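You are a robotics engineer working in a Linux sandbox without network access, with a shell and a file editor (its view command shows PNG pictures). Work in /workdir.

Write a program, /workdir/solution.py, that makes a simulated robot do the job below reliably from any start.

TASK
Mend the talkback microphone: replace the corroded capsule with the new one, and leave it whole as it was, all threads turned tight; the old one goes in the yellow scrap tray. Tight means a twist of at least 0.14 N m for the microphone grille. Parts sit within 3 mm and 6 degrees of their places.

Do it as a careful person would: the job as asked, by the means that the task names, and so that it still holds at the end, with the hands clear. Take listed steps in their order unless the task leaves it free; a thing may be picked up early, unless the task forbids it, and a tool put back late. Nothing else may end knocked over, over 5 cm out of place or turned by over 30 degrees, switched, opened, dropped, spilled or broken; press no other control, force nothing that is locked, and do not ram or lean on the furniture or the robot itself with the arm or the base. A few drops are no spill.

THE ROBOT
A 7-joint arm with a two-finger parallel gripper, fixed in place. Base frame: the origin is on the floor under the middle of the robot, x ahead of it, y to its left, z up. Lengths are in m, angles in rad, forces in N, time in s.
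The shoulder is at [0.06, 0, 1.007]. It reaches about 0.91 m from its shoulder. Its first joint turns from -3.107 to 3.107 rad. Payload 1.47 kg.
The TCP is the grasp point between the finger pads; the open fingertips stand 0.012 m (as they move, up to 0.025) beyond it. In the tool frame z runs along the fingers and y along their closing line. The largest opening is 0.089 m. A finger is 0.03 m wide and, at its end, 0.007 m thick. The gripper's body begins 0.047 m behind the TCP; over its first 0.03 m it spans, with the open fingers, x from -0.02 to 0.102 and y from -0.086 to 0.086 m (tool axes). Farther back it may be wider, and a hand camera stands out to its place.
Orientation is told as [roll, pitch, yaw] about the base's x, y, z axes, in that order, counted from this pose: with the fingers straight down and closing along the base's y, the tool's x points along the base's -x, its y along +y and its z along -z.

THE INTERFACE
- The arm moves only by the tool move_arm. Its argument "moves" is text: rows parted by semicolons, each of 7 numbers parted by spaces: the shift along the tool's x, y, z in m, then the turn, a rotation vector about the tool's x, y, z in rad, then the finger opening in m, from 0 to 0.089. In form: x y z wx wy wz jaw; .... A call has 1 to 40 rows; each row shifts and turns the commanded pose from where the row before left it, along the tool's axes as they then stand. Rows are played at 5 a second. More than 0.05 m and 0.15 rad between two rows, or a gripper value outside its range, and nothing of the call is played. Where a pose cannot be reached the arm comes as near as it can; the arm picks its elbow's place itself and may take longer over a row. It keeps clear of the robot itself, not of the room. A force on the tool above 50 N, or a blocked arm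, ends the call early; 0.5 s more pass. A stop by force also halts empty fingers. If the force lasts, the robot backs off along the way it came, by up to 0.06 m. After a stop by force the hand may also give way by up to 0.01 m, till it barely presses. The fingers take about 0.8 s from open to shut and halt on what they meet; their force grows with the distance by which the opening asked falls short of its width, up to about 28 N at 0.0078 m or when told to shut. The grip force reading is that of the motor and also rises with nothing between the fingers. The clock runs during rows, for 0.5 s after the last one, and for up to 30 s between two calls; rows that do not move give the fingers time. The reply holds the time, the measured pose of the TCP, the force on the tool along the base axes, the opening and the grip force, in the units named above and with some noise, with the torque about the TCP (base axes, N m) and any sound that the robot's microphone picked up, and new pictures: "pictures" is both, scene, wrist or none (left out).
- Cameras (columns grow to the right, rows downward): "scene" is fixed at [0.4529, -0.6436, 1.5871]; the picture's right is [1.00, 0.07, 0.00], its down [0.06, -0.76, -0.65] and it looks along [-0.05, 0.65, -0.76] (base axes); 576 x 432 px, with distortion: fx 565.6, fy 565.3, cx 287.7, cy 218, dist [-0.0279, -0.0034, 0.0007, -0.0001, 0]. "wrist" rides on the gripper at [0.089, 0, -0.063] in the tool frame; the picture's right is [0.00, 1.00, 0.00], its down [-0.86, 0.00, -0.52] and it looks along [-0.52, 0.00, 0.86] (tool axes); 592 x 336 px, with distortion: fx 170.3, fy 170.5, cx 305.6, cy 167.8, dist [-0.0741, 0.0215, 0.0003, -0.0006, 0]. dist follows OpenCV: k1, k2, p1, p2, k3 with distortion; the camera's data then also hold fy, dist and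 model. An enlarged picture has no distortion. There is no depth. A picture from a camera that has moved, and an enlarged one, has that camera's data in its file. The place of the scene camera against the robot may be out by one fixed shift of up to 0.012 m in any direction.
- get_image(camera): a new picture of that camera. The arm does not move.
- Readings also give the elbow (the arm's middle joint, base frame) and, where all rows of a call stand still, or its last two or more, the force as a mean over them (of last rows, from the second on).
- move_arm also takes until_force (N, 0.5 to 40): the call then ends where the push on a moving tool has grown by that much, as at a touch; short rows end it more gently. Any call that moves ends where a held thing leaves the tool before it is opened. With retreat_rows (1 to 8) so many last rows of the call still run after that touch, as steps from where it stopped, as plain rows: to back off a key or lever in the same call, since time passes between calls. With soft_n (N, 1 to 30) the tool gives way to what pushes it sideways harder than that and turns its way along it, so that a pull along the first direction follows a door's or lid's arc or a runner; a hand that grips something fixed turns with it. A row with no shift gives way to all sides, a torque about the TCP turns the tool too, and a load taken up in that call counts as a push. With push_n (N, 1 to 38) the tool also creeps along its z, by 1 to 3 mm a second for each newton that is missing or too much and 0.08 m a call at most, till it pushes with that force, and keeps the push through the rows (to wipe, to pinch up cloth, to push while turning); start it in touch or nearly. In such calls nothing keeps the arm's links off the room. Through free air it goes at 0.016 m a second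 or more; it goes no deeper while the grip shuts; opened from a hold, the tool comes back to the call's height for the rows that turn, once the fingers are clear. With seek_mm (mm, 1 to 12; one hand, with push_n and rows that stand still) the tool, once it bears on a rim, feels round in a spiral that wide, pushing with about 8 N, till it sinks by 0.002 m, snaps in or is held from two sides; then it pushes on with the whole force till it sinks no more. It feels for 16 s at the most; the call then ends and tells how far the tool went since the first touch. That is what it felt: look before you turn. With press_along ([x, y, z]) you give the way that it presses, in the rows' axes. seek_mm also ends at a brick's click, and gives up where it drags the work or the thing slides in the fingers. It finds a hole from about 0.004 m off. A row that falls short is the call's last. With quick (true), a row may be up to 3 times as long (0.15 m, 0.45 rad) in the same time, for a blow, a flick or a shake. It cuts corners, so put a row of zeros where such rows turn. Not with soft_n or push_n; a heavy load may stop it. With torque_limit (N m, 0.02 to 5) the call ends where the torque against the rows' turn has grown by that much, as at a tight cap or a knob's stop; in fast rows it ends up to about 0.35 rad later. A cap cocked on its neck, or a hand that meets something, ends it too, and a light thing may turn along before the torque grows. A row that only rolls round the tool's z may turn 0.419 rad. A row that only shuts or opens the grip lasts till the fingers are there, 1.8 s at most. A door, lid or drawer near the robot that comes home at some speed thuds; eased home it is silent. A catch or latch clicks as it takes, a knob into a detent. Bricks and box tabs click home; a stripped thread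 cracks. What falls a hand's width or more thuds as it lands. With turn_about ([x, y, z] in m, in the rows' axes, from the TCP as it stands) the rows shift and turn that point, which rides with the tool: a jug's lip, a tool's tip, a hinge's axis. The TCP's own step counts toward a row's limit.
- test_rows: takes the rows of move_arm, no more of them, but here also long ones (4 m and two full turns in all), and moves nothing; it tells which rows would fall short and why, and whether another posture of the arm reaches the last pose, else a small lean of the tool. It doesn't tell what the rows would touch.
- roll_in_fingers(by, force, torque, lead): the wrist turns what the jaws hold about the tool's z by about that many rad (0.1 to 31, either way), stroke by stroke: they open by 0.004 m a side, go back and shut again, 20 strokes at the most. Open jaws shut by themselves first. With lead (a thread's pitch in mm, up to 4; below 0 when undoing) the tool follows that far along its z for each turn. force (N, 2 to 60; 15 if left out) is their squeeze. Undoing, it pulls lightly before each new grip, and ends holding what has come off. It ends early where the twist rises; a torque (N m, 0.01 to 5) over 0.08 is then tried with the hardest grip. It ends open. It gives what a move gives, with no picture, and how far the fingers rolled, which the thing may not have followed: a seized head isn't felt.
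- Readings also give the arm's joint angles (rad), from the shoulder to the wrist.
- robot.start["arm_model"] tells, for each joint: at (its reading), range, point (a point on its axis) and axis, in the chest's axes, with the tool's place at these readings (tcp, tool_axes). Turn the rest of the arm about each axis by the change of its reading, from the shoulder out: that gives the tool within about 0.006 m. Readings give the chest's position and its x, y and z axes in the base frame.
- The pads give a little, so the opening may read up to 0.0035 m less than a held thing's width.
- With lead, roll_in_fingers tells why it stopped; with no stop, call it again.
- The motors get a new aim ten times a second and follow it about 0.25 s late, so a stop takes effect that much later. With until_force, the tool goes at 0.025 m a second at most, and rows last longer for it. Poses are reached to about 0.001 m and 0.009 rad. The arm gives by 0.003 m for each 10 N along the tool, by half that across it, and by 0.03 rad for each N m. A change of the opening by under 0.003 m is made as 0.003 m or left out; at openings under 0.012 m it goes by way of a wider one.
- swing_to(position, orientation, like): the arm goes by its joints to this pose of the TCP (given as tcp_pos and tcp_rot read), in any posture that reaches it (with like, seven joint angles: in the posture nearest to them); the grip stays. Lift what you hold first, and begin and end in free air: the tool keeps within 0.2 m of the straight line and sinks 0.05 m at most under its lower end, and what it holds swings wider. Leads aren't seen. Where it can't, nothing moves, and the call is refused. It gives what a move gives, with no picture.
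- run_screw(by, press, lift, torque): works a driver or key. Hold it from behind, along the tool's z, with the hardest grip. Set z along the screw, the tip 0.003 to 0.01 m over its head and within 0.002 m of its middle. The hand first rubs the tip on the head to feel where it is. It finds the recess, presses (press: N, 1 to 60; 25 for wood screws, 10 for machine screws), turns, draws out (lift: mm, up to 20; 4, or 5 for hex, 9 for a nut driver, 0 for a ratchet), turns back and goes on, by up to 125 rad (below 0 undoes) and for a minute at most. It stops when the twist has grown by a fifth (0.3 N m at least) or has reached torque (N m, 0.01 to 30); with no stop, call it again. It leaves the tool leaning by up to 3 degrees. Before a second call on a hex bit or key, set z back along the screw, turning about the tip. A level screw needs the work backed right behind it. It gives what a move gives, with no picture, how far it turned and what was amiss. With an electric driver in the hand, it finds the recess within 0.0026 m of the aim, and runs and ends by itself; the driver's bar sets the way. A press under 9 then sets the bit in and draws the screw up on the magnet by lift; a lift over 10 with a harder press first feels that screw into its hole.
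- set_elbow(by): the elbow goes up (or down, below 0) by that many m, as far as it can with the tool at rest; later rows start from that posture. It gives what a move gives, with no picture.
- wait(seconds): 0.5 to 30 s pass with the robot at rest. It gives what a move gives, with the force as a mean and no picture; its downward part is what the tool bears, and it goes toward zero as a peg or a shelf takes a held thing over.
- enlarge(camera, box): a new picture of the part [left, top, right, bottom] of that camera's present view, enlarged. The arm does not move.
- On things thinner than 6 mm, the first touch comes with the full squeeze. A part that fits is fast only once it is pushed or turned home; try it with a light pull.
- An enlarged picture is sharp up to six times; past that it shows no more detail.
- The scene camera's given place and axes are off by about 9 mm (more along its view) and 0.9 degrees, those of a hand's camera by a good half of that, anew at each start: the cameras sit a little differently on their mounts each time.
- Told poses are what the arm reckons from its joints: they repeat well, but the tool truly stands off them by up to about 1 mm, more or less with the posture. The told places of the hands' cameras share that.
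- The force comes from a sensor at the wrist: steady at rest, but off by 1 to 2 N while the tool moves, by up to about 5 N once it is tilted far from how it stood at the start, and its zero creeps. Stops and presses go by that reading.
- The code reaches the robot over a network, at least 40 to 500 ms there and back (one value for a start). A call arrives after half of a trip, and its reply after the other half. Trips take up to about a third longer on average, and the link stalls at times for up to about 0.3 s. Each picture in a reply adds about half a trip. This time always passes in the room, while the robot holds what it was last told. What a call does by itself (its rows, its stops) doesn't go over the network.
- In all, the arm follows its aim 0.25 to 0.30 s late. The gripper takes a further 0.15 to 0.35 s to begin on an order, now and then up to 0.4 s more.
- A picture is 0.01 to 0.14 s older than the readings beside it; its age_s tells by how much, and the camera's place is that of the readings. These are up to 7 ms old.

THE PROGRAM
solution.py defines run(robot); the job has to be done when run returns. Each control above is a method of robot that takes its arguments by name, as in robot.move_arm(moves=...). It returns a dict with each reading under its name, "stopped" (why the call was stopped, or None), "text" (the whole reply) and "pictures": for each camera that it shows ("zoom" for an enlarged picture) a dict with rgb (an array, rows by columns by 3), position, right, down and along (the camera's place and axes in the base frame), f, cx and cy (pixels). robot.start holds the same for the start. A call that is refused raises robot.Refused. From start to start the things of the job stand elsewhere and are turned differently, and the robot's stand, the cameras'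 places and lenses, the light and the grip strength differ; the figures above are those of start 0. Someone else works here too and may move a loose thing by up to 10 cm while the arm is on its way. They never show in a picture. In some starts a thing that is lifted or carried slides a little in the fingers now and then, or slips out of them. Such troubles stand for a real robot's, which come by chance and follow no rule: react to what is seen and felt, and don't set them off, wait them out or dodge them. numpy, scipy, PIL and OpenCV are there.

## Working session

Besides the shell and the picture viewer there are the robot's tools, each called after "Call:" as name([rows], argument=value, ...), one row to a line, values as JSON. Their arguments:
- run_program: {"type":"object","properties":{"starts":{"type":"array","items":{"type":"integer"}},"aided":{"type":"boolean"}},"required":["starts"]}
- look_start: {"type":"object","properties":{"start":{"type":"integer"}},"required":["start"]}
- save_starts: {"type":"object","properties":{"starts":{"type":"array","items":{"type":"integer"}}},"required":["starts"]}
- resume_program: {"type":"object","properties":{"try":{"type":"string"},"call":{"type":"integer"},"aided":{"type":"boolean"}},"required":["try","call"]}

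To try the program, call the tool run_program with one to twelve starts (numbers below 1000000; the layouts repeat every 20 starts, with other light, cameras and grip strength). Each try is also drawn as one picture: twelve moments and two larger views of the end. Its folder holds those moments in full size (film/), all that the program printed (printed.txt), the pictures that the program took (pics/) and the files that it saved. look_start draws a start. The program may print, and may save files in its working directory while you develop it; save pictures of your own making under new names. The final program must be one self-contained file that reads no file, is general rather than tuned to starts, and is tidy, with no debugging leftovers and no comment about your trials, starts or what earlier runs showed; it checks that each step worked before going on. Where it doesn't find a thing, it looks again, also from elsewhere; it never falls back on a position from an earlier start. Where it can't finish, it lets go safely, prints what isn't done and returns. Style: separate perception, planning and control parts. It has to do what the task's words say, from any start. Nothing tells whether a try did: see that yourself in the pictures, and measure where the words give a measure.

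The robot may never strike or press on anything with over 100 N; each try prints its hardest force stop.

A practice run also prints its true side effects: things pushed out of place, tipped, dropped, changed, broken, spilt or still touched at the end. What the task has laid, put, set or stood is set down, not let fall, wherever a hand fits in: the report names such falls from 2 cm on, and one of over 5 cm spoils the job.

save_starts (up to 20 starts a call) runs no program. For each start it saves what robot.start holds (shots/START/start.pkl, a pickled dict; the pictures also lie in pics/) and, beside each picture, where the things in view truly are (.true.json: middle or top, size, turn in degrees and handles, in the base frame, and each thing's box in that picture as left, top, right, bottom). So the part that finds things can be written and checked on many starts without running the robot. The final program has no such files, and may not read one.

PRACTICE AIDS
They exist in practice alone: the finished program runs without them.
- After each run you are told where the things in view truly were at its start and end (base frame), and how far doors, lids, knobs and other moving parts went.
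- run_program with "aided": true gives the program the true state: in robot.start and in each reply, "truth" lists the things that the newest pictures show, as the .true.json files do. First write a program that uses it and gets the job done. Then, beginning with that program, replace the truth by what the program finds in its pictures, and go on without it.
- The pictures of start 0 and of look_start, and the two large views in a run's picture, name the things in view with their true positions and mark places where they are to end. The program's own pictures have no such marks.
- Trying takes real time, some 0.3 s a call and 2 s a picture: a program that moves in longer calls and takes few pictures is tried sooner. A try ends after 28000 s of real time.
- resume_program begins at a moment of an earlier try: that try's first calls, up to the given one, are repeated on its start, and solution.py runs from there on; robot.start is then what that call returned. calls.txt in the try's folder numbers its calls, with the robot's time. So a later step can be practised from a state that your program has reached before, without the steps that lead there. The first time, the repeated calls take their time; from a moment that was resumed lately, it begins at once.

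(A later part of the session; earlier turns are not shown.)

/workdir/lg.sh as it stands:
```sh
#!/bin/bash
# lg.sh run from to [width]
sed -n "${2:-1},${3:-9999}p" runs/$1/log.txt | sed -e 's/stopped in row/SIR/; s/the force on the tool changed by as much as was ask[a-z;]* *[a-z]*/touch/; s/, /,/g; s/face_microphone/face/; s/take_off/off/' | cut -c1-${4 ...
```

```bash
cd /workdir; n=$(grep -n -m1 Setback runs/017_start201/log.txt | cut -d: -f1); ./lg.sh 017_start201 $((n-1)) $((n+75)) 230 | grep -v "align face\|hover.travel\|set_jaw\|rise.follow\|SIR 2:" | sed 's/np.float64//g; s/ r\[.*j[-0-9.]* / /' | head -42; grep -h "align face" runs/017_start2*/log.txt | awk '{print $3,$4}' | paste - - - - - | awk '{print $2,$4,$6,$8,$10}' | sed 's/m0//g' | head -48 | paste - - - - - - ; grep -h "plan\|take_stock" runs/017_start216/log.txt | cut -c1-130 | head -12
```

```text
Setback: the part slipped out of the fingers.
#105 is_on.feel_crown.face.close_up [268,122,338,207] 
#107 t253 feel_crown.g.touch_top.lower p[0.563,-0.3387,1.0299] ['SIR 13: touch'] 
    touch_top 1.0054 over bench 0.1565
#112 remove_capsule.off.face.close_up [269,122,340,207] 
#113 t264 remove_capsule.off.lower p[0.5614,-0.3386,1.0022]  
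#115 t268 remove_capsule.off.unplug.nudge p[0.5617,-0.3387,1.0043]   |old [0.561,-0.339,0.993] y-173 t0
#116 t270 remove_capsule.off.unplug.nudge p[0.5616,-0.3386,1.006]   |old [0.561,-0.339,0.995] y-173 t0
#117 t271 remove_capsule.off.unplug.nudge p[0.5616,-0.3386,1.006]  
#119 t276 find.visit.travel.follow p[0.6657,-0.195,1.07]   |old [0.665,-0.196,1.059] y-174 t0
#120 find.visit.inspect.close_up [247,63,353,163]  |old [0.665,-0.196,1.058] y-174 t0
    recognise inspect scrap tray 0.93 [ 0.6887 -0.2029  0.8614] lean 0.00 yaw 0.00
    plan ('corroded capsule',array([ 0.6887,-0.2029, 0.8805]),array([2.23,0.  ]),'gap 0.007')
#121 t278 remove_capsule.discard.travel.follow p[0.6657,-0.196,1.0677]   |old [0.665,-0.197,1.057] y168 t0
#122 t282 remove_capsule.discard.travel.follow p[0.6896,-0.2027,0.9406]   |old [0.689,-0.204,0.93] y169 t0
#123 remove_capsule.discard.inspect.close_up [225,97,379,231]  |old [0.689,-0.203,0.93] y169 t0
    recognise inspect scrap tray 0.86 [ 0.6932 -0.2086  0.8614] lean 0.00 yaw 0.00
#124 t287 remove_capsule.discard.set_down.lower p[0.6888,-0.2034,0.8799] ['SIR 16: touch']  |old [0.689,-0.204,0.869] y168 t0
#128 t295 find.visit.travel.follow p[0.6644,-0.1986,1.0683]  
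#129 find.visit.inspect.close_up [238,60,346,161] 
    recognise inspect scrap tray 0.89 [ 0.6896 -0.2035  0.8614] lean 0.00 yaw 0.00
#132 is_on.feel_crown.face.close_up [269,122,339,207] 
#134 t308 feel_crown.g.touch_top.lower p[0.5635,-0.339,1.0054] ['SIR 20: touch'] 
    touch_top 0.9809 over bench 0.1320
Done: pull the corroded capsule.
Done: put the corroded capsule in the scrap tray.
#139 t321 find.visit.travel.follow p[0.4618,-0.4066,1.0696]  
#140 find.visit.inspect.close_up [275,98,331,157] 
    recognise inspect new capsule 0.85 [ 0.463  -0.4058  0.8643] lean 0.00 yaw 0.00
#141 mount.fetch.pick.wide  
    sweep take_stock grille n1 0.92 [ 0.3682 -0.4117  0.849 ]
    sweep take_stock liner n1 0.96 [ 0.4351 -0.3279  0.849 ]
    plan ('new capsule',array([ 0.463 ,-0.4058, 0.8765]),array([2.05,0.  ]),'gap 0.026')
#142 t328 fetch.pick.travel.follow p[0.4638,-0.406,1.0693]  
#143 t332 fetch.pick.travel.follow p[0.4632,-0.4061,0.926]  
#144 fetch.pick.inspect.close_up [270,138,337,217] 
    recognise inspect new capsule 0.91 [ 0.4627 -0.4068  0.8643] lean 0.00 yaw 0.00
#145 t336 mount.fetch.pick.lower p[0.4627,-0.4071,0.8776]  
#146 fetch.pick.inspect.close_up [258,163,348,271] 
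    recognise inspect new capsule 0.81 [ 0.4626 -0.4066  0.8643] lean 0.00 yaw 0.00
.96 .15 .08 .08 .16	.29 .61 .23 .23 .49	.29 .62 .23 .23 .48	.28 .46 .90 .78 .62	.27 .47 .86 .75 .62	.21 .45 .29 .29 .92
.29 .51 .33 .32 .93	.28 .46 .64 .82 .59	.27 .45 .71 .87 .56	.28 .46 .70 .86 .58	.28 .46 .67 .83 .58	.27 .46 .69 .85 .60
.25 .46 .73 .89 .58	.26 .46 .68 .85 .58	.24 .46 .73 .89 .57	.27 .45 .68 .85 .58	.27 .46 .67 .83 .59	.25 .45 .68 .85 .58
.91 .20 .07 .08 .19	.25 .77 .22 .22 .45	.30 .81 .23 .24 .48	.25 .45 .94 .85 .58	.28 .45 .93 .81 .58	.26 .46 .86 .74 .58
.27 .45 .84 .74 .58	.26 .45 .31 .30 .90	.33 .51 .32 .33 .93	.27 .45 .72 .92 .58	.26 .44 .76 .93 .57	.29 .45 .29 .30 .92
.32 .51 .32 .32 .92	.26 .45 .72 .93 .57	.26 .45 .71 .91 .57	.26 .45 .30 .29 .92	.32 .51 .32 .31 .93	.27 .45 .70 .86 .58
.26 .44 .68 .84 .58	.25 .45 .30 .29 .92	.32 .51 .32 .32 .92	.27 .45 .73 .92 .58	.26 .44 .78 .93 .58	.27 .44 .78 .93 .57
.23 .45 .79 .94 .56	.27 .44 .79 .94 .58	.97 .15 .08 .08 .17	.22 .84 .22 .22 .44	.26 .81 .22 .22 .46	.20 .45 .94 .79 .55
    plan ('grille', array([ 0.4933, -0.317 ,  0.873 ]), array([3.11, 0.  ]), 'gap 0.043')
    plan ('liner', array([ 0.6183, -0.087 ,  0.8758]), array([2.99, 0.  ]), 'gap 0.043')
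    sweep take_stock grille n1 0.36 [ 0.4794 -0.3329  0.8494]
    sweep take_stock new capsule n1 0.35 [ 0.7327 -0.193   0.8494]
    plan ('corroded capsule', array([ 0.7567, -0.0637,  0.881 ]), array([-0.83,  0.  ]), 'gap 0.011')
    plan ('corroded capsule', array([ 0.7591, -0.0624,  0.8834]), array([ 0.96, -0.35]), 'gap 0.010')
    sweep take_stock scrap tray n1 0.81 [ 0.7565 -0.068   0.8494]
    sweep take_stock grille n1 0.88 [ 0.4954 -0.3206  0.8494]
    sweep take_stock liner n1 0.96 [ 0.6198 -0.0898  0.8495]
    plan ('new capsule', array([ 0.7303, -0.195 ,  0.877 ]), array([-2.52,  0.  ]), 'gap 0.030')
    plan ('new capsule', array([ 0.3883, -0.322 ,  0.877 ]), array([ 2.37, -0.01]), 'gap 0.045')
    sweep take_stock grille n1 0.93 [ 0.4955 -0.3184  0.8494]
```

```bash
cd /workdir && wc -l dev/p*_*.py && cat dev/p0_head.py dev/p1_things.py
```

```text
   85 dev/p0_head.py
  157 dev/p1_things.py
  380 dev/p2_see.py
  165 dev/p3_plan.py
  144 dev/p4_control.py
  527 dev/p5_job.py
 1458 total
"""Mends the talkback microphone.

The grille is unscrewed and the foam liner lifted off, the corroded capsule goes into the scrap
tray, the new capsule is pressed home, and liner and grille go back on, the grille turned tight.

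The file has four parts: the things, perception, planning and control; the job is at its end.
Lengths are in m, angles in rad, forces in N, all in the robot's base frame unless noted.
"""
from collections import namedtuple
from itertools import combinations

import cv2
import numpy as np
from scipy.spatial.transform import Rotation

X, Y, UP = np.eye(3)


def unit(vector):
    return vector / np.maximum(np.linalg.norm(vector, axis=-1, keepdims=True), 1e-12)


def turn(vector):
    """The matrix of a rotation vector."""
    return Rotation.from_rotvec(vector).as_matrix()


def wrap(angle):
    return (angle + np.pi) % (2 * np.pi) - np.pi


def heading(angle):
    return np.array([np.cos(angle), np.sin(angle), 0.0])


def bearing(vector):
    return np.arctan2(vector[1], vector[0])


def at_height(point, height):
    return np.array([point[0], point[1], height])


def level_distance(a, b):
    return np.linalg.norm((np.asarray(a) - b)[..., :2], axis=-1)


def grid(half, step):
    """Level offsets that fill a disc."""
    line = np.arange(-round(half / step), round(half / step) + 1) * step
    points = np.stack(np.meshgrid(line, line, [0.0]), -1).reshape(-1, 3)
    return points[np.linalg.norm(points, axis=1) <= half + 1e-9]


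class Pose(namedtuple("Pose", "point axes")):
    """A frame: its origin, and its axes as the columns of a matrix."""

    @property
    def axis(self):
        return self.axes[:, 2]

    @property
    def lean(self):
        return np.arccos(np.clip(self.axis[2], -1, 1))

    def place(self, points):
        return self.point + np.asarray(points) @ self.axes.T

    def local(self, points):
        return (np.asarray(points) - self.point) @ self.axes

    def carry(self, other):
        """Where a pose that is given in this frame stands."""
        return Pose(self.place(other.point), self.axes @ other.axes)

    def inverse(self):
        return Pose(-self.point @ self.axes, self.axes.T)

    def shifted(self, offset):
        return Pose(self.point + offset, self.axes)


def upright(point):
    return Pose(np.array(point, float), np.eye(3))


# ---------------------------------------------------------------------------------------------
# The things
# ---------------------------------------------------------------------------------------------

# Colours as tints: brightness, redness and yellowness against those of the bench's wood.
# Chrome mirrors the bench.
WOOD = CHROME = (0.0, 0.0, 0.0)
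TEAL = (-0.18, -1.22, -0.52)
BLACK = (-0.58, -0.20, -0.16)
ORANGE = (-0.18, 0.90, 0.57)
MESH = (-0.12, -0.55, -0.45)
YELLOW = (-0.11, 0.06, 1.20)
GOLD = (-0.02, 0.04, 0.75)
BRASS = (-0.20, 0.22, 0.72)
RUST = (-0.65, 1.30, 0.80)
TARNISH = (-0.16, 0.05, 0.03)


class Solid:
    """A solid about the z axis. Its profile runs from foot to top in rows of radius (mm), height (mm)
    and the colour of the band that follows. It is round unless a section scales the radius by angle."""

    SECTORS = 72

    def __init__(self, profile, section=np.ones_like):
        self.profile, self.section = profile, section
        knots, colours = [], []
        for (r0, z0, colour), (r1, z1, _) in zip(profile, profile[1:]):
            pieces = int(np.ceil(np.hypot(r1 - r0, z1 - z0) / 2.5))
            knots += list(np.linspace((r0, z0), (r1, z1), pieces, endpoint=False))
            colours += [colour] * pieces
        self.knots = np.array(knots + [profile[-1][:2]]) / 1000
        self.colours = np.array(colours)
        self.radius, self.height = self.knots.max(0)
        angles = np.arange(self.SECTORS) * 2 * np.pi / self.SECTORS
        self.corners = self._spin(angles)
        self.rims = self._spin(angles + np.pi / self.SECTORS)
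        self.faces = (self.rims[1:] + self.rims[:-1]) / 2
        self.around = np.roll(self.corners, -1, 1) - self.corners
        self.normals = unit(np.cross(unit(self.around[1:] + self.around[:-1]), np.diff(self.rims, axis=0)))
        self.hull = self.corners[:, ::6].reshape(-1, 3)

    def _spin(self, angles):
        r, z = self.knots[:, :1] * self.section(angles), self.knots[:, 1:]
        return np.stack(np.broadcast_arrays(r * np.cos(angles), r * np.sin(angles), z), -1)

    def middle(self, pose):
        return pose.place(UP * self.height / 2)

    def contains(self, points, skin=0.0):
        """Which points lie deeper than skin inside."""
        x, y, z = np.moveaxis(points, -1, 0)
        girth = np.interp(z, self.knots[1:-1, 1], self.knots[1:-1, 0]) * self.section(np.arctan2(y, x))
        return (z > skin) & (z < self.height - skin) & (np.hypot(x, y) < girth - skin)

    def blocks(self, starts, directions, skin=0.0004):
        """Which rays run through the solid."""
        steps = np.arange(0.002, 1.5 * np.hypot(self.height, 2 * self.radius), 0.002)
        return self.contains(starts[:, None] + directions[:, None] * steps[:, None], skin).any(1)

    def facing(self, eye):
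        return np.einsum("kjc,kjc->kj", self.normals, eye - self.faces) > 0

    def edges(self, eye):
        """The outline and the colour borders seen from eye, in the solid's frame: points, their
        tangents, a point on the inner side of each, and the inner and the outer colour."""
        seen = self.facing(eye)
        colour = np.broadcast_to(self.colours[:, None], self.faces.shape)
        rims = (self.rims[1:-1], self.around[1:-1], lambda a: a[:-1], lambda a: a[1:])
        seams = ((self.corners[1:] + self.corners[:-1]) / 2, np.diff(self.corners, axis=0),
                 lambda a: np.roll(a, 1, 1), lambda a: a)
        found = []
        for points, tangents, one, other in (rims, seams):
            border = one(seen) & other(seen) & (one(colour) != other(colour)).any(-1)
            for inner, outer, pick in ((one, other, border | one(seen) & ~other(seen)),
                                       (other, one, other(seen) & ~one(seen))):
                beyond = np.where(border[pick][:, None], outer(colour)[pick], WOOD)
                inside = inner(self.faces)[pick] - 0.002 * inner(self.normals)[pick] * ~border[pick][:, None]
                found.append((points[pick], tangents[pick], inside, inner(colour)[pick], beyond, border[pick]))
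        points, tangents, inside, inner, outer, border = (np.concatenate(a) for a in zip(*found))
        sight = unit(eye - points)
        keep = (np.linalg.norm(inner - outer, axis=1) > 0.3) & (np.linalg.norm(np.cross(unit(tangents), sight), axis=1) > 0.3)
        keep &= ~self.blocks(points, sight) & (border | ~self.blocks(points, -sight))
        return points[keep], tangents[keep], inside[keep], inner[keep], outer[keep]


def capsule(side, face):
    return Solid([(0, 0, BLACK), (12, 0, BLACK), (12, 7.4, side), (12, 27.4, BLACK), (12, 30.8, BLACK),
                  (10, 30.8, face), (0, 30.8, face)])


NEW, OLD = capsule(CHROME, GOLD), capsule(RUST, TARNISH)
LINER = Solid([(0, 0, BLACK), (14, 0, ORANGE), (18.4, 0, ORANGE), (18.4, 31.4, ORANGE), (15.9, 36.4, ORANGE),
               (8.5, 38.5, ORANGE), (0, 38.5, ORANGE)])
GRILLE = Solid([(0, 0, MESH), (21, 0, CHROME), (24.7, 0, CHROME), (24.7, 10.1, MESH), (25.6, 21, MESH),
                (26.6, 24.7, CHROME), (27.2, 24.7, CHROME), (27.2, 28.7, MESH), (26.4, 34, MESH),
                (24.4, 44.5, MESH), (17.7, 53, MESH), (8, 56, MESH), (0, 57.2, MESH)])

BODY = [(0, 0, TEAL), (57.8, 0, TEAL), (57.8, 9.8, TEAL), (52, 11, TEAL), (7.5, 24, TEAL), (7.5, 59, TEAL),
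        (9.6, 59, TEAL), (17.7, 73, TEAL), (24.3, 108, TEAL), (24.3, 118, TEAL)]
THREAD = [(20.8, 118, BRASS), (20.8, 125, BRASS)]
PEG = [(5.1, 125, BLACK), (5.1, 131, BLACK), (4.5, 132, BLACK), (0, 132, BLACK)]
SHOULDER, DECK = 0.118, 0.125


def topped(below, part, height):
    """The microphone with a part on it."""
    side = [row for row in part.profile if row[1] > 0 or row[0] == max(r for r, z, _ in part.profile if z == 0)]
    return Solid(below + [(r, z + 1000 * height, colour) for r, z, colour in side])


BARE = Solid(BODY + THREAD + PEG)
WITH_OLD, WITH_NEW, WITH_LINER = (topped(BODY + THREAD, part, DECK) for part in (OLD, NEW, LINER))
WHOLE = topped(BODY, GRILLE, SHOULDER)
TRAY_FLOOR = 0.004
TRAY = Solid([(0, 0, YELLOW), (43, 0, YELLOW), (44, 25, YELLOW), (41, 25, YELLOW), (40, 4, YELLOW), (0, 4, YELLOW)],
             lambda a: (np.cos(a) ** 8 / 1.11 ** 8 + np.sin(a) ** 8) ** -0.125)


def rest(solid, axes):
    """The solid turned so, with its middle over the origin and its lowest point on the level."""
    pose = Pose(np.zeros(3), axes)
    return pose.shifted(-at_height(solid.middle(pose), pose.place(solid.corners)[..., 2].min()))


def toppled(solid, tilt=np.pi / 2):
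    """The poses of a solid on its side, and on its head."""
    return [rest(solid, turn(UP * yaw) @ turn(Y * tilt)) for yaw in np.arange(24) * np.pi / 12] + [rest(solid, turn(Y * np.pi))]


class Thing:
    """A thing of the job and its last known pose. `stress` weighs the three tints by how well they
    give it away; `standing` and `lying` are the ways in which it may rest on the bench."""

    def __init__(self, name, solid, stress=(1, 1, 1), standing=None, lying=()):
        self.name, self.solid, self.stress = name, solid, np.array(stress, np.float32)
        self.standing, self.lying = standing or [upright((0, 0, 0))], list(lying)
        self.pose = None

    @property
    def middle(self):
        return self.solid.middle(self.pose)

    @property
    def hull(self):
        return self.pose.place(self.solid.hull)


class Part(Thing):
    """A part of the microphone. Seated, its top is at the height `top` above the bench; without it,
    the microphone ends at the height `below`."""

    def __init__(self, name, solid, seat, below, stress=(1, 1, 1), soft=False):
        super().__init__(name, solid, stress, lying=toppled(solid))
        self.top, self.below, self.soft = seat + solid.height, below, soft
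        self.width = 2 * solid.radius
```

```bash
cd /workdir && cat dev/p2_see.py
```

```text
# ---------------------------------------------------------------------------------------------
# Perception
# ---------------------------------------------------------------------------------------------

BENCH_LEVELS = np.arange(0.65, 1.0, 0.08)
TINT = np.array([[1 / 6, 1 / 6, 1 / 6], [3, -3, 0], [0, 1.5, -1.5]], np.float32)


def fingertip(opening):
    """How far the fingertips stand beyond the TCP."""
    return 0.025 - 0.013 * (opening / 0.089) ** 2


class Camera:
    """What is learnt about a camera: the error of its mount and how the bench's wood looks in it."""

    def __init__(self):
        self.mount = upright((0, 0, 0))
        self.wood = np.array([165.0, 125.0, 80.0])


class View:
    """A picture, the camera that took it and, in `hidden`, the pixels that are of no use."""

    def __init__(self, picture, camera):
        self.camera = camera
        self.rgb = np.asarray(picture["rgb"], np.float32)
        self.told = Pose(np.array(picture["position"], float),
                         np.array([picture[key] for key in ("right", "down", "along")], float).T)
        self.focal = np.array([picture["f"], picture.get("fy") or picture["f"]])
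        self.centre = np.array([picture["cx"], picture["cy"]])
        self.lens = np.zeros(5) if picture.get("dist") is None else np.array(picture["dist"], float)
        self.size = np.array(self.rgb.shape[1::-1])
        self.hidden = np.zeros(self.rgb.shape[:2], np.uint8)
        self._tints = {}

    @property
    def eye(self):
        return self.told.carry(self.camera.mount)

    def project(self, points, eye=None):
        """The pixels of points; those behind the camera fall far outside the picture."""
        local = (eye or self.eye).local(points)
        x, y = np.moveaxis(local[..., :2] / np.maximum(local[..., 2:], 1e-4), -1, 0)
        k1, k2, p1, p2, k3 = self.lens
        rr = np.minimum(x * x + y * y, 6.0)
        scale = 1 + rr * (k1 + rr * (k2 + rr * k3))
        bent = np.stack([x * scale + 2 * p1 * x * y + p2 * (rr + 2 * x * x),
                         y * scale + 2 * p2 * x * y + p1 * (rr + 2 * y * y)], -1)
        return np.where(local[..., 2:] > 1e-4, np.clip(bent * self.focal + self.centre, -1e4, 1e4), -1e4)

    def on_level(self, pixels, height):
        """Where the rays of pixels meet a level plane; far off where they do not."""
        matrix = np.array([[self.focal[0], 0, self.centre[0]], [0, self.focal[1], self.centre[1]], [0, 0, 1]])
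        flat = cv2.undistortPoints(np.array(pixels, float).reshape(-1, 1, 2), matrix, self.lens)[:, 0]
        rays = np.c_[flat, np.ones(len(flat))] @ self.eye.axes.T
        return self.eye.point + rays * ((height - self.eye.point[2]) / np.minimum(rays[:, 2:], -1e-3))

    def scale(self, point):
        """Pixels per m at a point."""
        return self.focal[0] / max(self.eye.local(point)[2], 0.02)

    def tints(self, blur=0.7):
        blur = max(0.7, round(blur * 2) / 2)
        key = (blur, *self.camera.wood)
        if key not in self._tints:
            ratio = (cv2.GaussianBlur(self.rgb, (0, 0), blur) + 4) / (self.camera.wood + 4)
            self._tints[key] = (np.log(ratio) @ TINT.T).astype(np.float32)
        return self._tints[key]

    def shows(self, pixels):
        """Which pixels lie in the picture and are not hidden."""
        inside = ((pixels >= 1) & (pixels <= self.size - 2)).all(-1)
        return inside & (sample(self.hidden, pixels, cv2.INTER_NEAREST) == 0)

    def hide(self, points, margin=0.001):
        """Hides what lies behind the hull of the points."""
        points = np.reshape(points, (-1, 3))
        points = points[self.eye.local(points)[:, 2] > 0.01]
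        if len(points) >= 3:
            hull = cv2.convexHull(self.project(points).round().astype(np.int32))
            cv2.fillConvexPoly(self.hidden, hull, 1)
            cv2.polylines(self.hidden, [hull], True, 1, 1 + int(2 * margin * self.scale(points.mean(0))))

    def hide_fingers(self, tool, opening):
        tip, pad = fingertip(opening), opening / 2
        for side in (-1, 1):
            for front, back, thick in ((tip, tip - 0.02, 0.007), (tip - 0.014, -0.045, 0.016)):
                self.hide(tool.place([(x, side * y, z) for x in (-0.015, 0.015) for y in (pad, pad + thick)
                                      for z in (front, back)]))


def sample(image, pixels, method=cv2.INTER_LINEAR):
    flat = np.reshape(pixels, (-1, 2)).astype(np.float32)
    padded = np.zeros((len(flat) // 1024 + 1, 1024, 2), np.float32)
    padded.reshape(-1, 2)[:len(flat)] = flat
    values = cv2.remap(image, padded, None, method, borderMode=cv2.BORDER_REPLICATE)
    return values.reshape(-1, *image.shape[2:])[:len(flat)].reshape(np.shape(pixels)[:-1] + image.shape[2:])


Outline = namedtuple("Outline", "points pixels normals inner outer")


def outline(solid, pose, view):
    """The edges of a solid in a view; the normals point from the inner colour to the outer."""
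    points, tangents, inside, inner, outer = solid.edges(pose.local(view.eye.point))
    pixels = view.project(pose.place(points))
    along = unit(view.project(pose.place(points + 0.01 * tangents)) - pixels)
    normals = along[:, ::-1] * [1, -1]
    normals *= np.sign(np.sum(normals * (pixels - view.project(pose.place(inside))), 1))[:, None]
    return Outline(points, pixels, normals, inner, outer)


def contrast(inner_tints, outer_tints, expected):
    """How much of the expected step in colour is there: 1 for all of it."""
    return np.sum((inner_tints - outer_tints) * expected, -1) / np.sum(expected ** 2, -1)


def find_edges(solid, pose, view, reach):
    """Looks for each edge of the solid within reach of where it should be. Gives the outline,
    how far off each edge was found (in pixels), and a weight for it."""
    edge = outline(solid, pose, view)
    if not len(edge.points):
        return edge, np.zeros(0), np.zeros(0)
    scale = view.scale(pose.place(edge.points).mean(0))
    step = max(0.5, reach * scale / 20)
    gap = max(2, round(0.0007 * scale / step))
    count = int(np.ceil(reach * scale / step)) + 1
    offsets = np.arange(-count - gap, count + gap + 1) * step
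    probes = edge.pixels[:, None] + edge.normals[:, None] * offsets[:, None]
    tints, usable = sample(view.tints(0.0004 * scale), probes), view.shows(probes)
    strength = contrast(tints[:, :-2 * gap], tints[:, 2 * gap:], (edge.inner - edge.outer)[:, None])
    strength *= usable[:, :-2 * gap] & usable[:, 2 * gap:]
    offsets = offsets[gap:-gap]
    best = 1 + np.argmax((np.minimum(strength, 0.6 + 0.4 * strength) * (1 - 0.5 * (offsets / offsets[-1]) ** 2))[:, 1:-1], 1)
    before, peak, after = (strength[np.arange(len(best)), best + i] for i in (-1, 0, 1))
    shift = np.clip((before - after) / np.minimum(2 * (before + after - 2 * peak), -1e-6), -1, 1)
    weight = np.clip((peak - 0.15) / 0.35, 0, 1) * (before > 0) * (after > 0)
    shown = usable[:, count] & usable[:, count + 2 * gap]
    return Outline(*(a[shown] for a in edge)), (offsets[best] + shift * step)[shown], weight[shown]


Fit = namedtuple("Fit", "pose match edges")


def align(solid, pose, views, slack, frame=np.eye(3), reach=0.004, mount_slack=None):
    """Fits a solid to its edges in the views. The slack tells how far it may be expected to shift
    along and turn about the frame's axes. With mount_slack the camera's mount is fitted too."""
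    camera = views[0].camera
    mount = camera.mount
    slack = np.r_[slack, np.zeros(6) if mount_slack is None else mount_slack]
    free = np.flatnonzero(slack)
    pivot = solid.middle(pose)

    def unpack(values):
        change = np.zeros(12)
        change[free] = values * slack[free]
        axes = turn(frame @ change[3:6]) @ pose.axes
        moved = Pose(pivot + frame @ change[:3] - axes[:, 2] * solid.height / 2, axes)
        return moved, mount.carry(Pose(change[6:9], turn(change[9:])))

    def misses(values):
        moved, tried = unpack(values)
        return np.concatenate([
            (np.sum((view.project(moved.place(edge.points), view.told.carry(tried)) - edge.pixels) * edge.normals, 1)
             - offsets) / view.scale(pivot) for view, (edge, offsets, _) in zip(views, found)])

    values = np.zeros(len(free))
    for span in np.maximum(reach * 0.6 ** np.arange(6), 0.001):
        moved, camera.mount = unpack(values)
        found = [find_edges(solid, moved, view, span) for view in views]
        weight = np.concatenate([weights for _, _, weights in found])
        if len(weight) < 12:
            return Fit(pose, 0.0, 0)
        for _ in range(4):
            miss = misses(values)
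            slope = np.stack([(misses(values + 0.01 * step) - miss) / 0.01 for step in np.eye(len(free))], 1)
            trust = weight / (1 + (miss / (0.25 * span)) ** 2) ** 2 / 0.001 ** 2
            values -= np.linalg.solve(slope.T @ (slope * trust[:, None]) + np.eye(len(free)),
                                      slope.T @ (trust * miss) + values)
    moved, camera.mount = unpack(values)
    return Fit(moved, np.mean(weight * (np.abs(misses(values)) < 0.0007)), len(weight))


def bare_wood(view):
    """Which pixels show the bench: large patches of its colour."""
    light, red, yellow = np.moveaxis(view.tints(1.0), -1, 0)
    wood = (light > -0.45) & (light < 0.25) & (np.hypot(red - 0.04, yellow - 0.07) < 0.33) & (view.hidden == 0)
    wood = cv2.morphologyEx(wood.astype(np.uint8), cv2.MORPH_OPEN, np.ones((5, 5), np.uint8))
    _, patches, sizes, _ = cv2.connectedComponentsWithStats(wood)
    return wood * (sizes[patches, cv2.CC_STAT_AREA] > 0.015 * wood.size)


def level_grid(centre, half, cell):
    line = np.arange(-round(half / cell), round(half / cell) + 1) * cell
    return centre + np.stack(np.meshgrid(line, line, [0.0], indexing="ij"), -1)[:, :, 0]


def suspects(solid, view, centre, half, count):
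    """Places round the centre, on its level, where something of the solid's size has wood about it."""
    places = level_grid(centre, half, solid.radius / 5)
    pixels = view.project(places + UP * min(solid.height / 2, 0.02))
    shown = view.shows(pixels).astype(np.float32)

    def mean(values, spread):
        return (cv2.GaussianBlur((values * shown).astype(np.float32), (0, 0), spread)
                / (cv2.GaussianBlur(shown, (0, 0), spread) + 0.05))

    light, red, yellow = np.moveaxis(sample(view.tints(), pixels), -1, 0)
    odd = np.clip(np.hypot(red, yellow) / 0.4 + np.abs(light - mean(light, 5)) / 0.15 - 0.7, 0, 1)
    score = (mean(odd, 4) - 0.9 * mean(odd, 10)) * (1.1 - mean(odd, 10)) * shown
    peaks = (score >= cv2.dilate(score, np.ones((9, 9), np.uint8))) & (score > 0.03)
    return places[peaks][np.argsort(-score[peaks])[:count]]


def portrait(solid, pose, view, centre, zoom, half):
    """How the solid would look against wood, in a patch about the given pixel, at the given zoom."""
    fine = 3
    corners = ((view.project(pose.place(solid.corners)) - centre) * zoom + half + 0.5) * fine - 0.5
    ahead = np.roll(corners, -1, 1)
    quads = np.stack([corners[:-1], ahead[:-1], ahead[1:], corners[1:]], 2).round().astype(np.int32)
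    seen = solid.facing(pose.local(view.eye.point))
    patch = np.zeros(((2 * half + 1) * fine,) * 2 + (3,), np.float32)
    for band, colour in enumerate(solid.colours):
        cv2.fillPoly(patch, list(quads[band, seen[band]]), colour.tolist())
    patch = cv2.resize(patch, (2 * half + 1,) * 2, interpolation=cv2.INTER_AREA)
    return cv2.GaussianBlur(patch, (0, 0), max(0.8, 1.0 * zoom))


def sweep(thing, view, poses, place, play):
    """Slides each pose over the bench within play of a place. Gives the best likeness, up to 1, and its pose."""
    solid, poses = thing.solid, [pose.shifted(place) for pose in poses]
    middle = solid.middle(poses[0])
    centre, scale = view.project(middle), view.scale(middle)
    zoom = 14 / (solid.radius * scale)
    half = int(1.3 * zoom * max(np.abs(view.project(pose.place(solid.hull)) - centre).max() for pose in poses[::3])) + 1
    margin = int(play * scale * zoom) + 1
    if half > 100:
        return 0.0, poses[0]
    pixels = centre + level_grid(0, half + margin, 1)[..., 1::-1] / zoom
    seen = sample(view.tints(0.8 / zoom), pixels) * view.shows(pixels)[..., None] * thing.stress
    best = (0.0, poses[0])
    for pose in poses:
        model = portrait(solid, pose, view, centre, zoom, half) * thing.stress
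        energy = np.sum((model - model.mean((0, 1))) ** 2) + 1e-6
        gain = cv2.matchTemplate(seen, model, cv2.TM_CCOEFF) / energy
        likeness = cv2.matchTemplate(seen, model, cv2.TM_CCOEFF_NORMED) * np.clip(gain / 0.6, 0, 1)
        _, score, _, peak = cv2.minMaxLoc(likeness)
        if score > best[0]:
            start, end = view.on_level([centre, centre + (np.array(peak) - margin) / zoom], solid.middle(pose)[2])
            best = (score, pose.shifted(end - start))
    return best


def candidates(thing, view, centre, half, poses, count=8):
    """Scored guesses at where the thing is in a wide view, the best first."""
    guesses = [sweep(thing, view, poses, place, 0.012 + thing.solid.radius / 3)
               for place in suspects(thing.solid, view, centre, half, count)]
    return sorted(guesses, key=lambda guess: -guess[0])



def recognise(thing, view, place, play):
    """How a thing rests near a place, from a close view: a score, up to 1, and the pose."""
    def refined(score, pose):
        swivel = 0.2 * (abs(pose.axis[2]) < 0.5)
        fit = align(thing.solid, pose, [view], [0.004, 0.004, 0, 0, 0, swivel])
        return (score + fit.match) / 2, fit.pose

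    standing = sweep(thing, view, thing.standing, place, play)
    if not thing.lying:
        return standing
    standing = refined(*standing)
    if standing[0] > 0.85:
        return standing
    lying = sorted((sweep(thing, view, [pose], place, play) for pose in thing.lying), key=lambda guess: -guess[0])
    return max([standing] + [refined(*guess) for guess in lying[:8]], key=lambda guess: guess[0])


def wood_around(views, foot):
    """The colour of the bench round the microphone's base."""
    ring = foot + np.array([r * heading(a) for r in (0.075, 0.09, 0.105) for a in np.arange(0, 2 * np.pi, 0.1)])
    return np.median(np.concatenate([sample(v.rgb, v.project(ring))[v.shows(v.project(ring))] for v in views]), 0)


def spot_microphone(microphone, view):
    """Tries the microphone on each spot that is less red than its surroundings, with the bench at
    several levels. Gives the best likeness and its pose."""
    red = view.tints()[..., 1] * (view.hidden == 0)
    guesses = [(0.0, None)]
    for spread in (6, 13):
        spot = cv2.GaussianBlur(red, (0, 0), 2.5 * spread) - cv2.GaussianBlur(red, (0, 0), spread)
        peaks = spot >= cv2.dilate(spot, np.ones((2 * spread + 1,) * 2, np.uint8))
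        for pixel in np.argwhere(peaks)[np.argsort(-spot[peaks])[:6], ::-1]:
            places = [view.on_level([pixel], level + 0.015)[0] - 0.015 * UP for level in BENCH_LEVELS]
            guesses += [sweep(microphone, view, microphone.standing, place, 0.04) for place in places
                        if level_distance(place, 0) < 1.0]
    return max(guesses, key=lambda guess: guess[0])


def crossing(lines):
    """The point nearest to lines that are each given by two points."""
    across = [np.eye(3) - np.outer(unit(b - a), unit(b - a)) for a, b in lines]
    return np.linalg.lstsq(sum(across), sum(m @ a for m, (a, _) in zip(across, lines)), rcond=None)[0]


def pinpoint(lines):
    """Where the best pair of scored sight lines meets at a fair angle, or None."""
    for _, *pair in sorted(((a[0] + b[0], a[1:], b[1:]) for a, b in combinations(lines, 2)), key=lambda row: -row[0]):
        point = crossing(pair)
        rays = [unit(end - start) for start, end in pair]
        if (np.linalg.norm(np.cross(*rays)) > 0.15 and BENCH_LEVELS[0] - 0.1 < point[2] < BENCH_LEVELS[-1] + 0.1
                and np.linalg.norm(np.cross(point - pair[0][0], rays[0])) < 0.025):
            return point
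    return None


def is_bare(view, place, radius):
    """Whether a view leaves no doubt that a disc on the bench is bare."""
    pixels = view.project(place + grid(radius, 0.004))
    pixels = pixels[view.shows(pixels)]
    return len(pixels) == 0 or sample(bare_wood(view), pixels, cv2.INTER_NEAREST).mean() > 0.8


class Chart:
    """The bench round a point, in cells: how high something may stand on each, and which are bare.
    A ray that ends on wood has crossed only free space."""

    CELL, HALF, LAYER, LAYERS = 0.005, 0.55, 0.015, 14

    def __init__(self, centre):
        self.centre = centre
        self.cells = level_grid(centre, self.HALF, self.CELL)
        self.ceiling = np.full(self.cells.shape[:2], self.LAYER * self.LAYERS)
        self.looks, self.votes = np.zeros((2,) + self.ceiling.shape)

    def index(self, points):
        cells = np.round(((points - self.centre)[..., :2] + self.HALF) / self.CELL).astype(int)
        return tuple(np.moveaxis(np.clip(cells, 0, len(self.cells) - 1), -1, 0))

    def add(self, view):
        wood = bare_wood(view)
        near = level_distance(self.cells, view.eye.point) < 0.5
        for height in np.arange(self.LAYERS) * self.LAYER:
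            pixels = view.project(self.cells + height * UP)
            shown = view.shows(pixels) & near
            free = shown & (sample(wood, pixels, cv2.INTER_NEAREST) > 0)
            self.ceiling[free] = np.minimum(self.ceiling[free], height)
            if height == 0:
                self.looks += shown
                self.votes += free

    def forget(self, thing):
        """Takes a thing off the chart: loose things are kept track of by their poses."""
        under = np.zeros(self.ceiling.shape, np.uint8)
        under[self.index(thing.pose.place(thing.solid.corners))] = 1
        under = cv2.dilate(under, np.ones((7, 7), np.uint8)) > 0
        self.ceiling[under], self.looks[under], self.votes[under] = 0, 2, 2

    def doubt(self, point):
        """Marks a place as unfit to stand things on."""
        self.votes[level_distance(self.cells, point) < 0.02] = 0

    @property
    def bare(self):
        bare = ((self.votes >= 2) & (self.votes >= 0.5 * self.looks)).astype(np.uint8)
        return cv2.morphologyEx(bare, cv2.MORPH_CLOSE, np.ones((2, 2), np.uint8)) > 0

    def heights(self, things):
        """The heights with these things on the bench. The gap between robot and bench is free."""
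        reach = level_distance(self.cells, 0)
        sector = ((np.arctan2(self.cells[..., 1], self.cells[..., 0]) + np.pi) / 0.05).astype(int)
        edge = np.full(sector.max() + 1, np.inf)
        np.minimum.at(edge, sector[self.bare], reach[self.bare])
        heights = np.where(np.isfinite(edge[sector]) & (reach < edge[sector] + 0.02), 0, self.ceiling)
        for thing in things:
            points = thing.pose.place(thing.solid.corners).reshape(-1, 3)
            np.maximum.at(heights, self.index(points), points[:, 2] - self.centre[2])
        return heights
```

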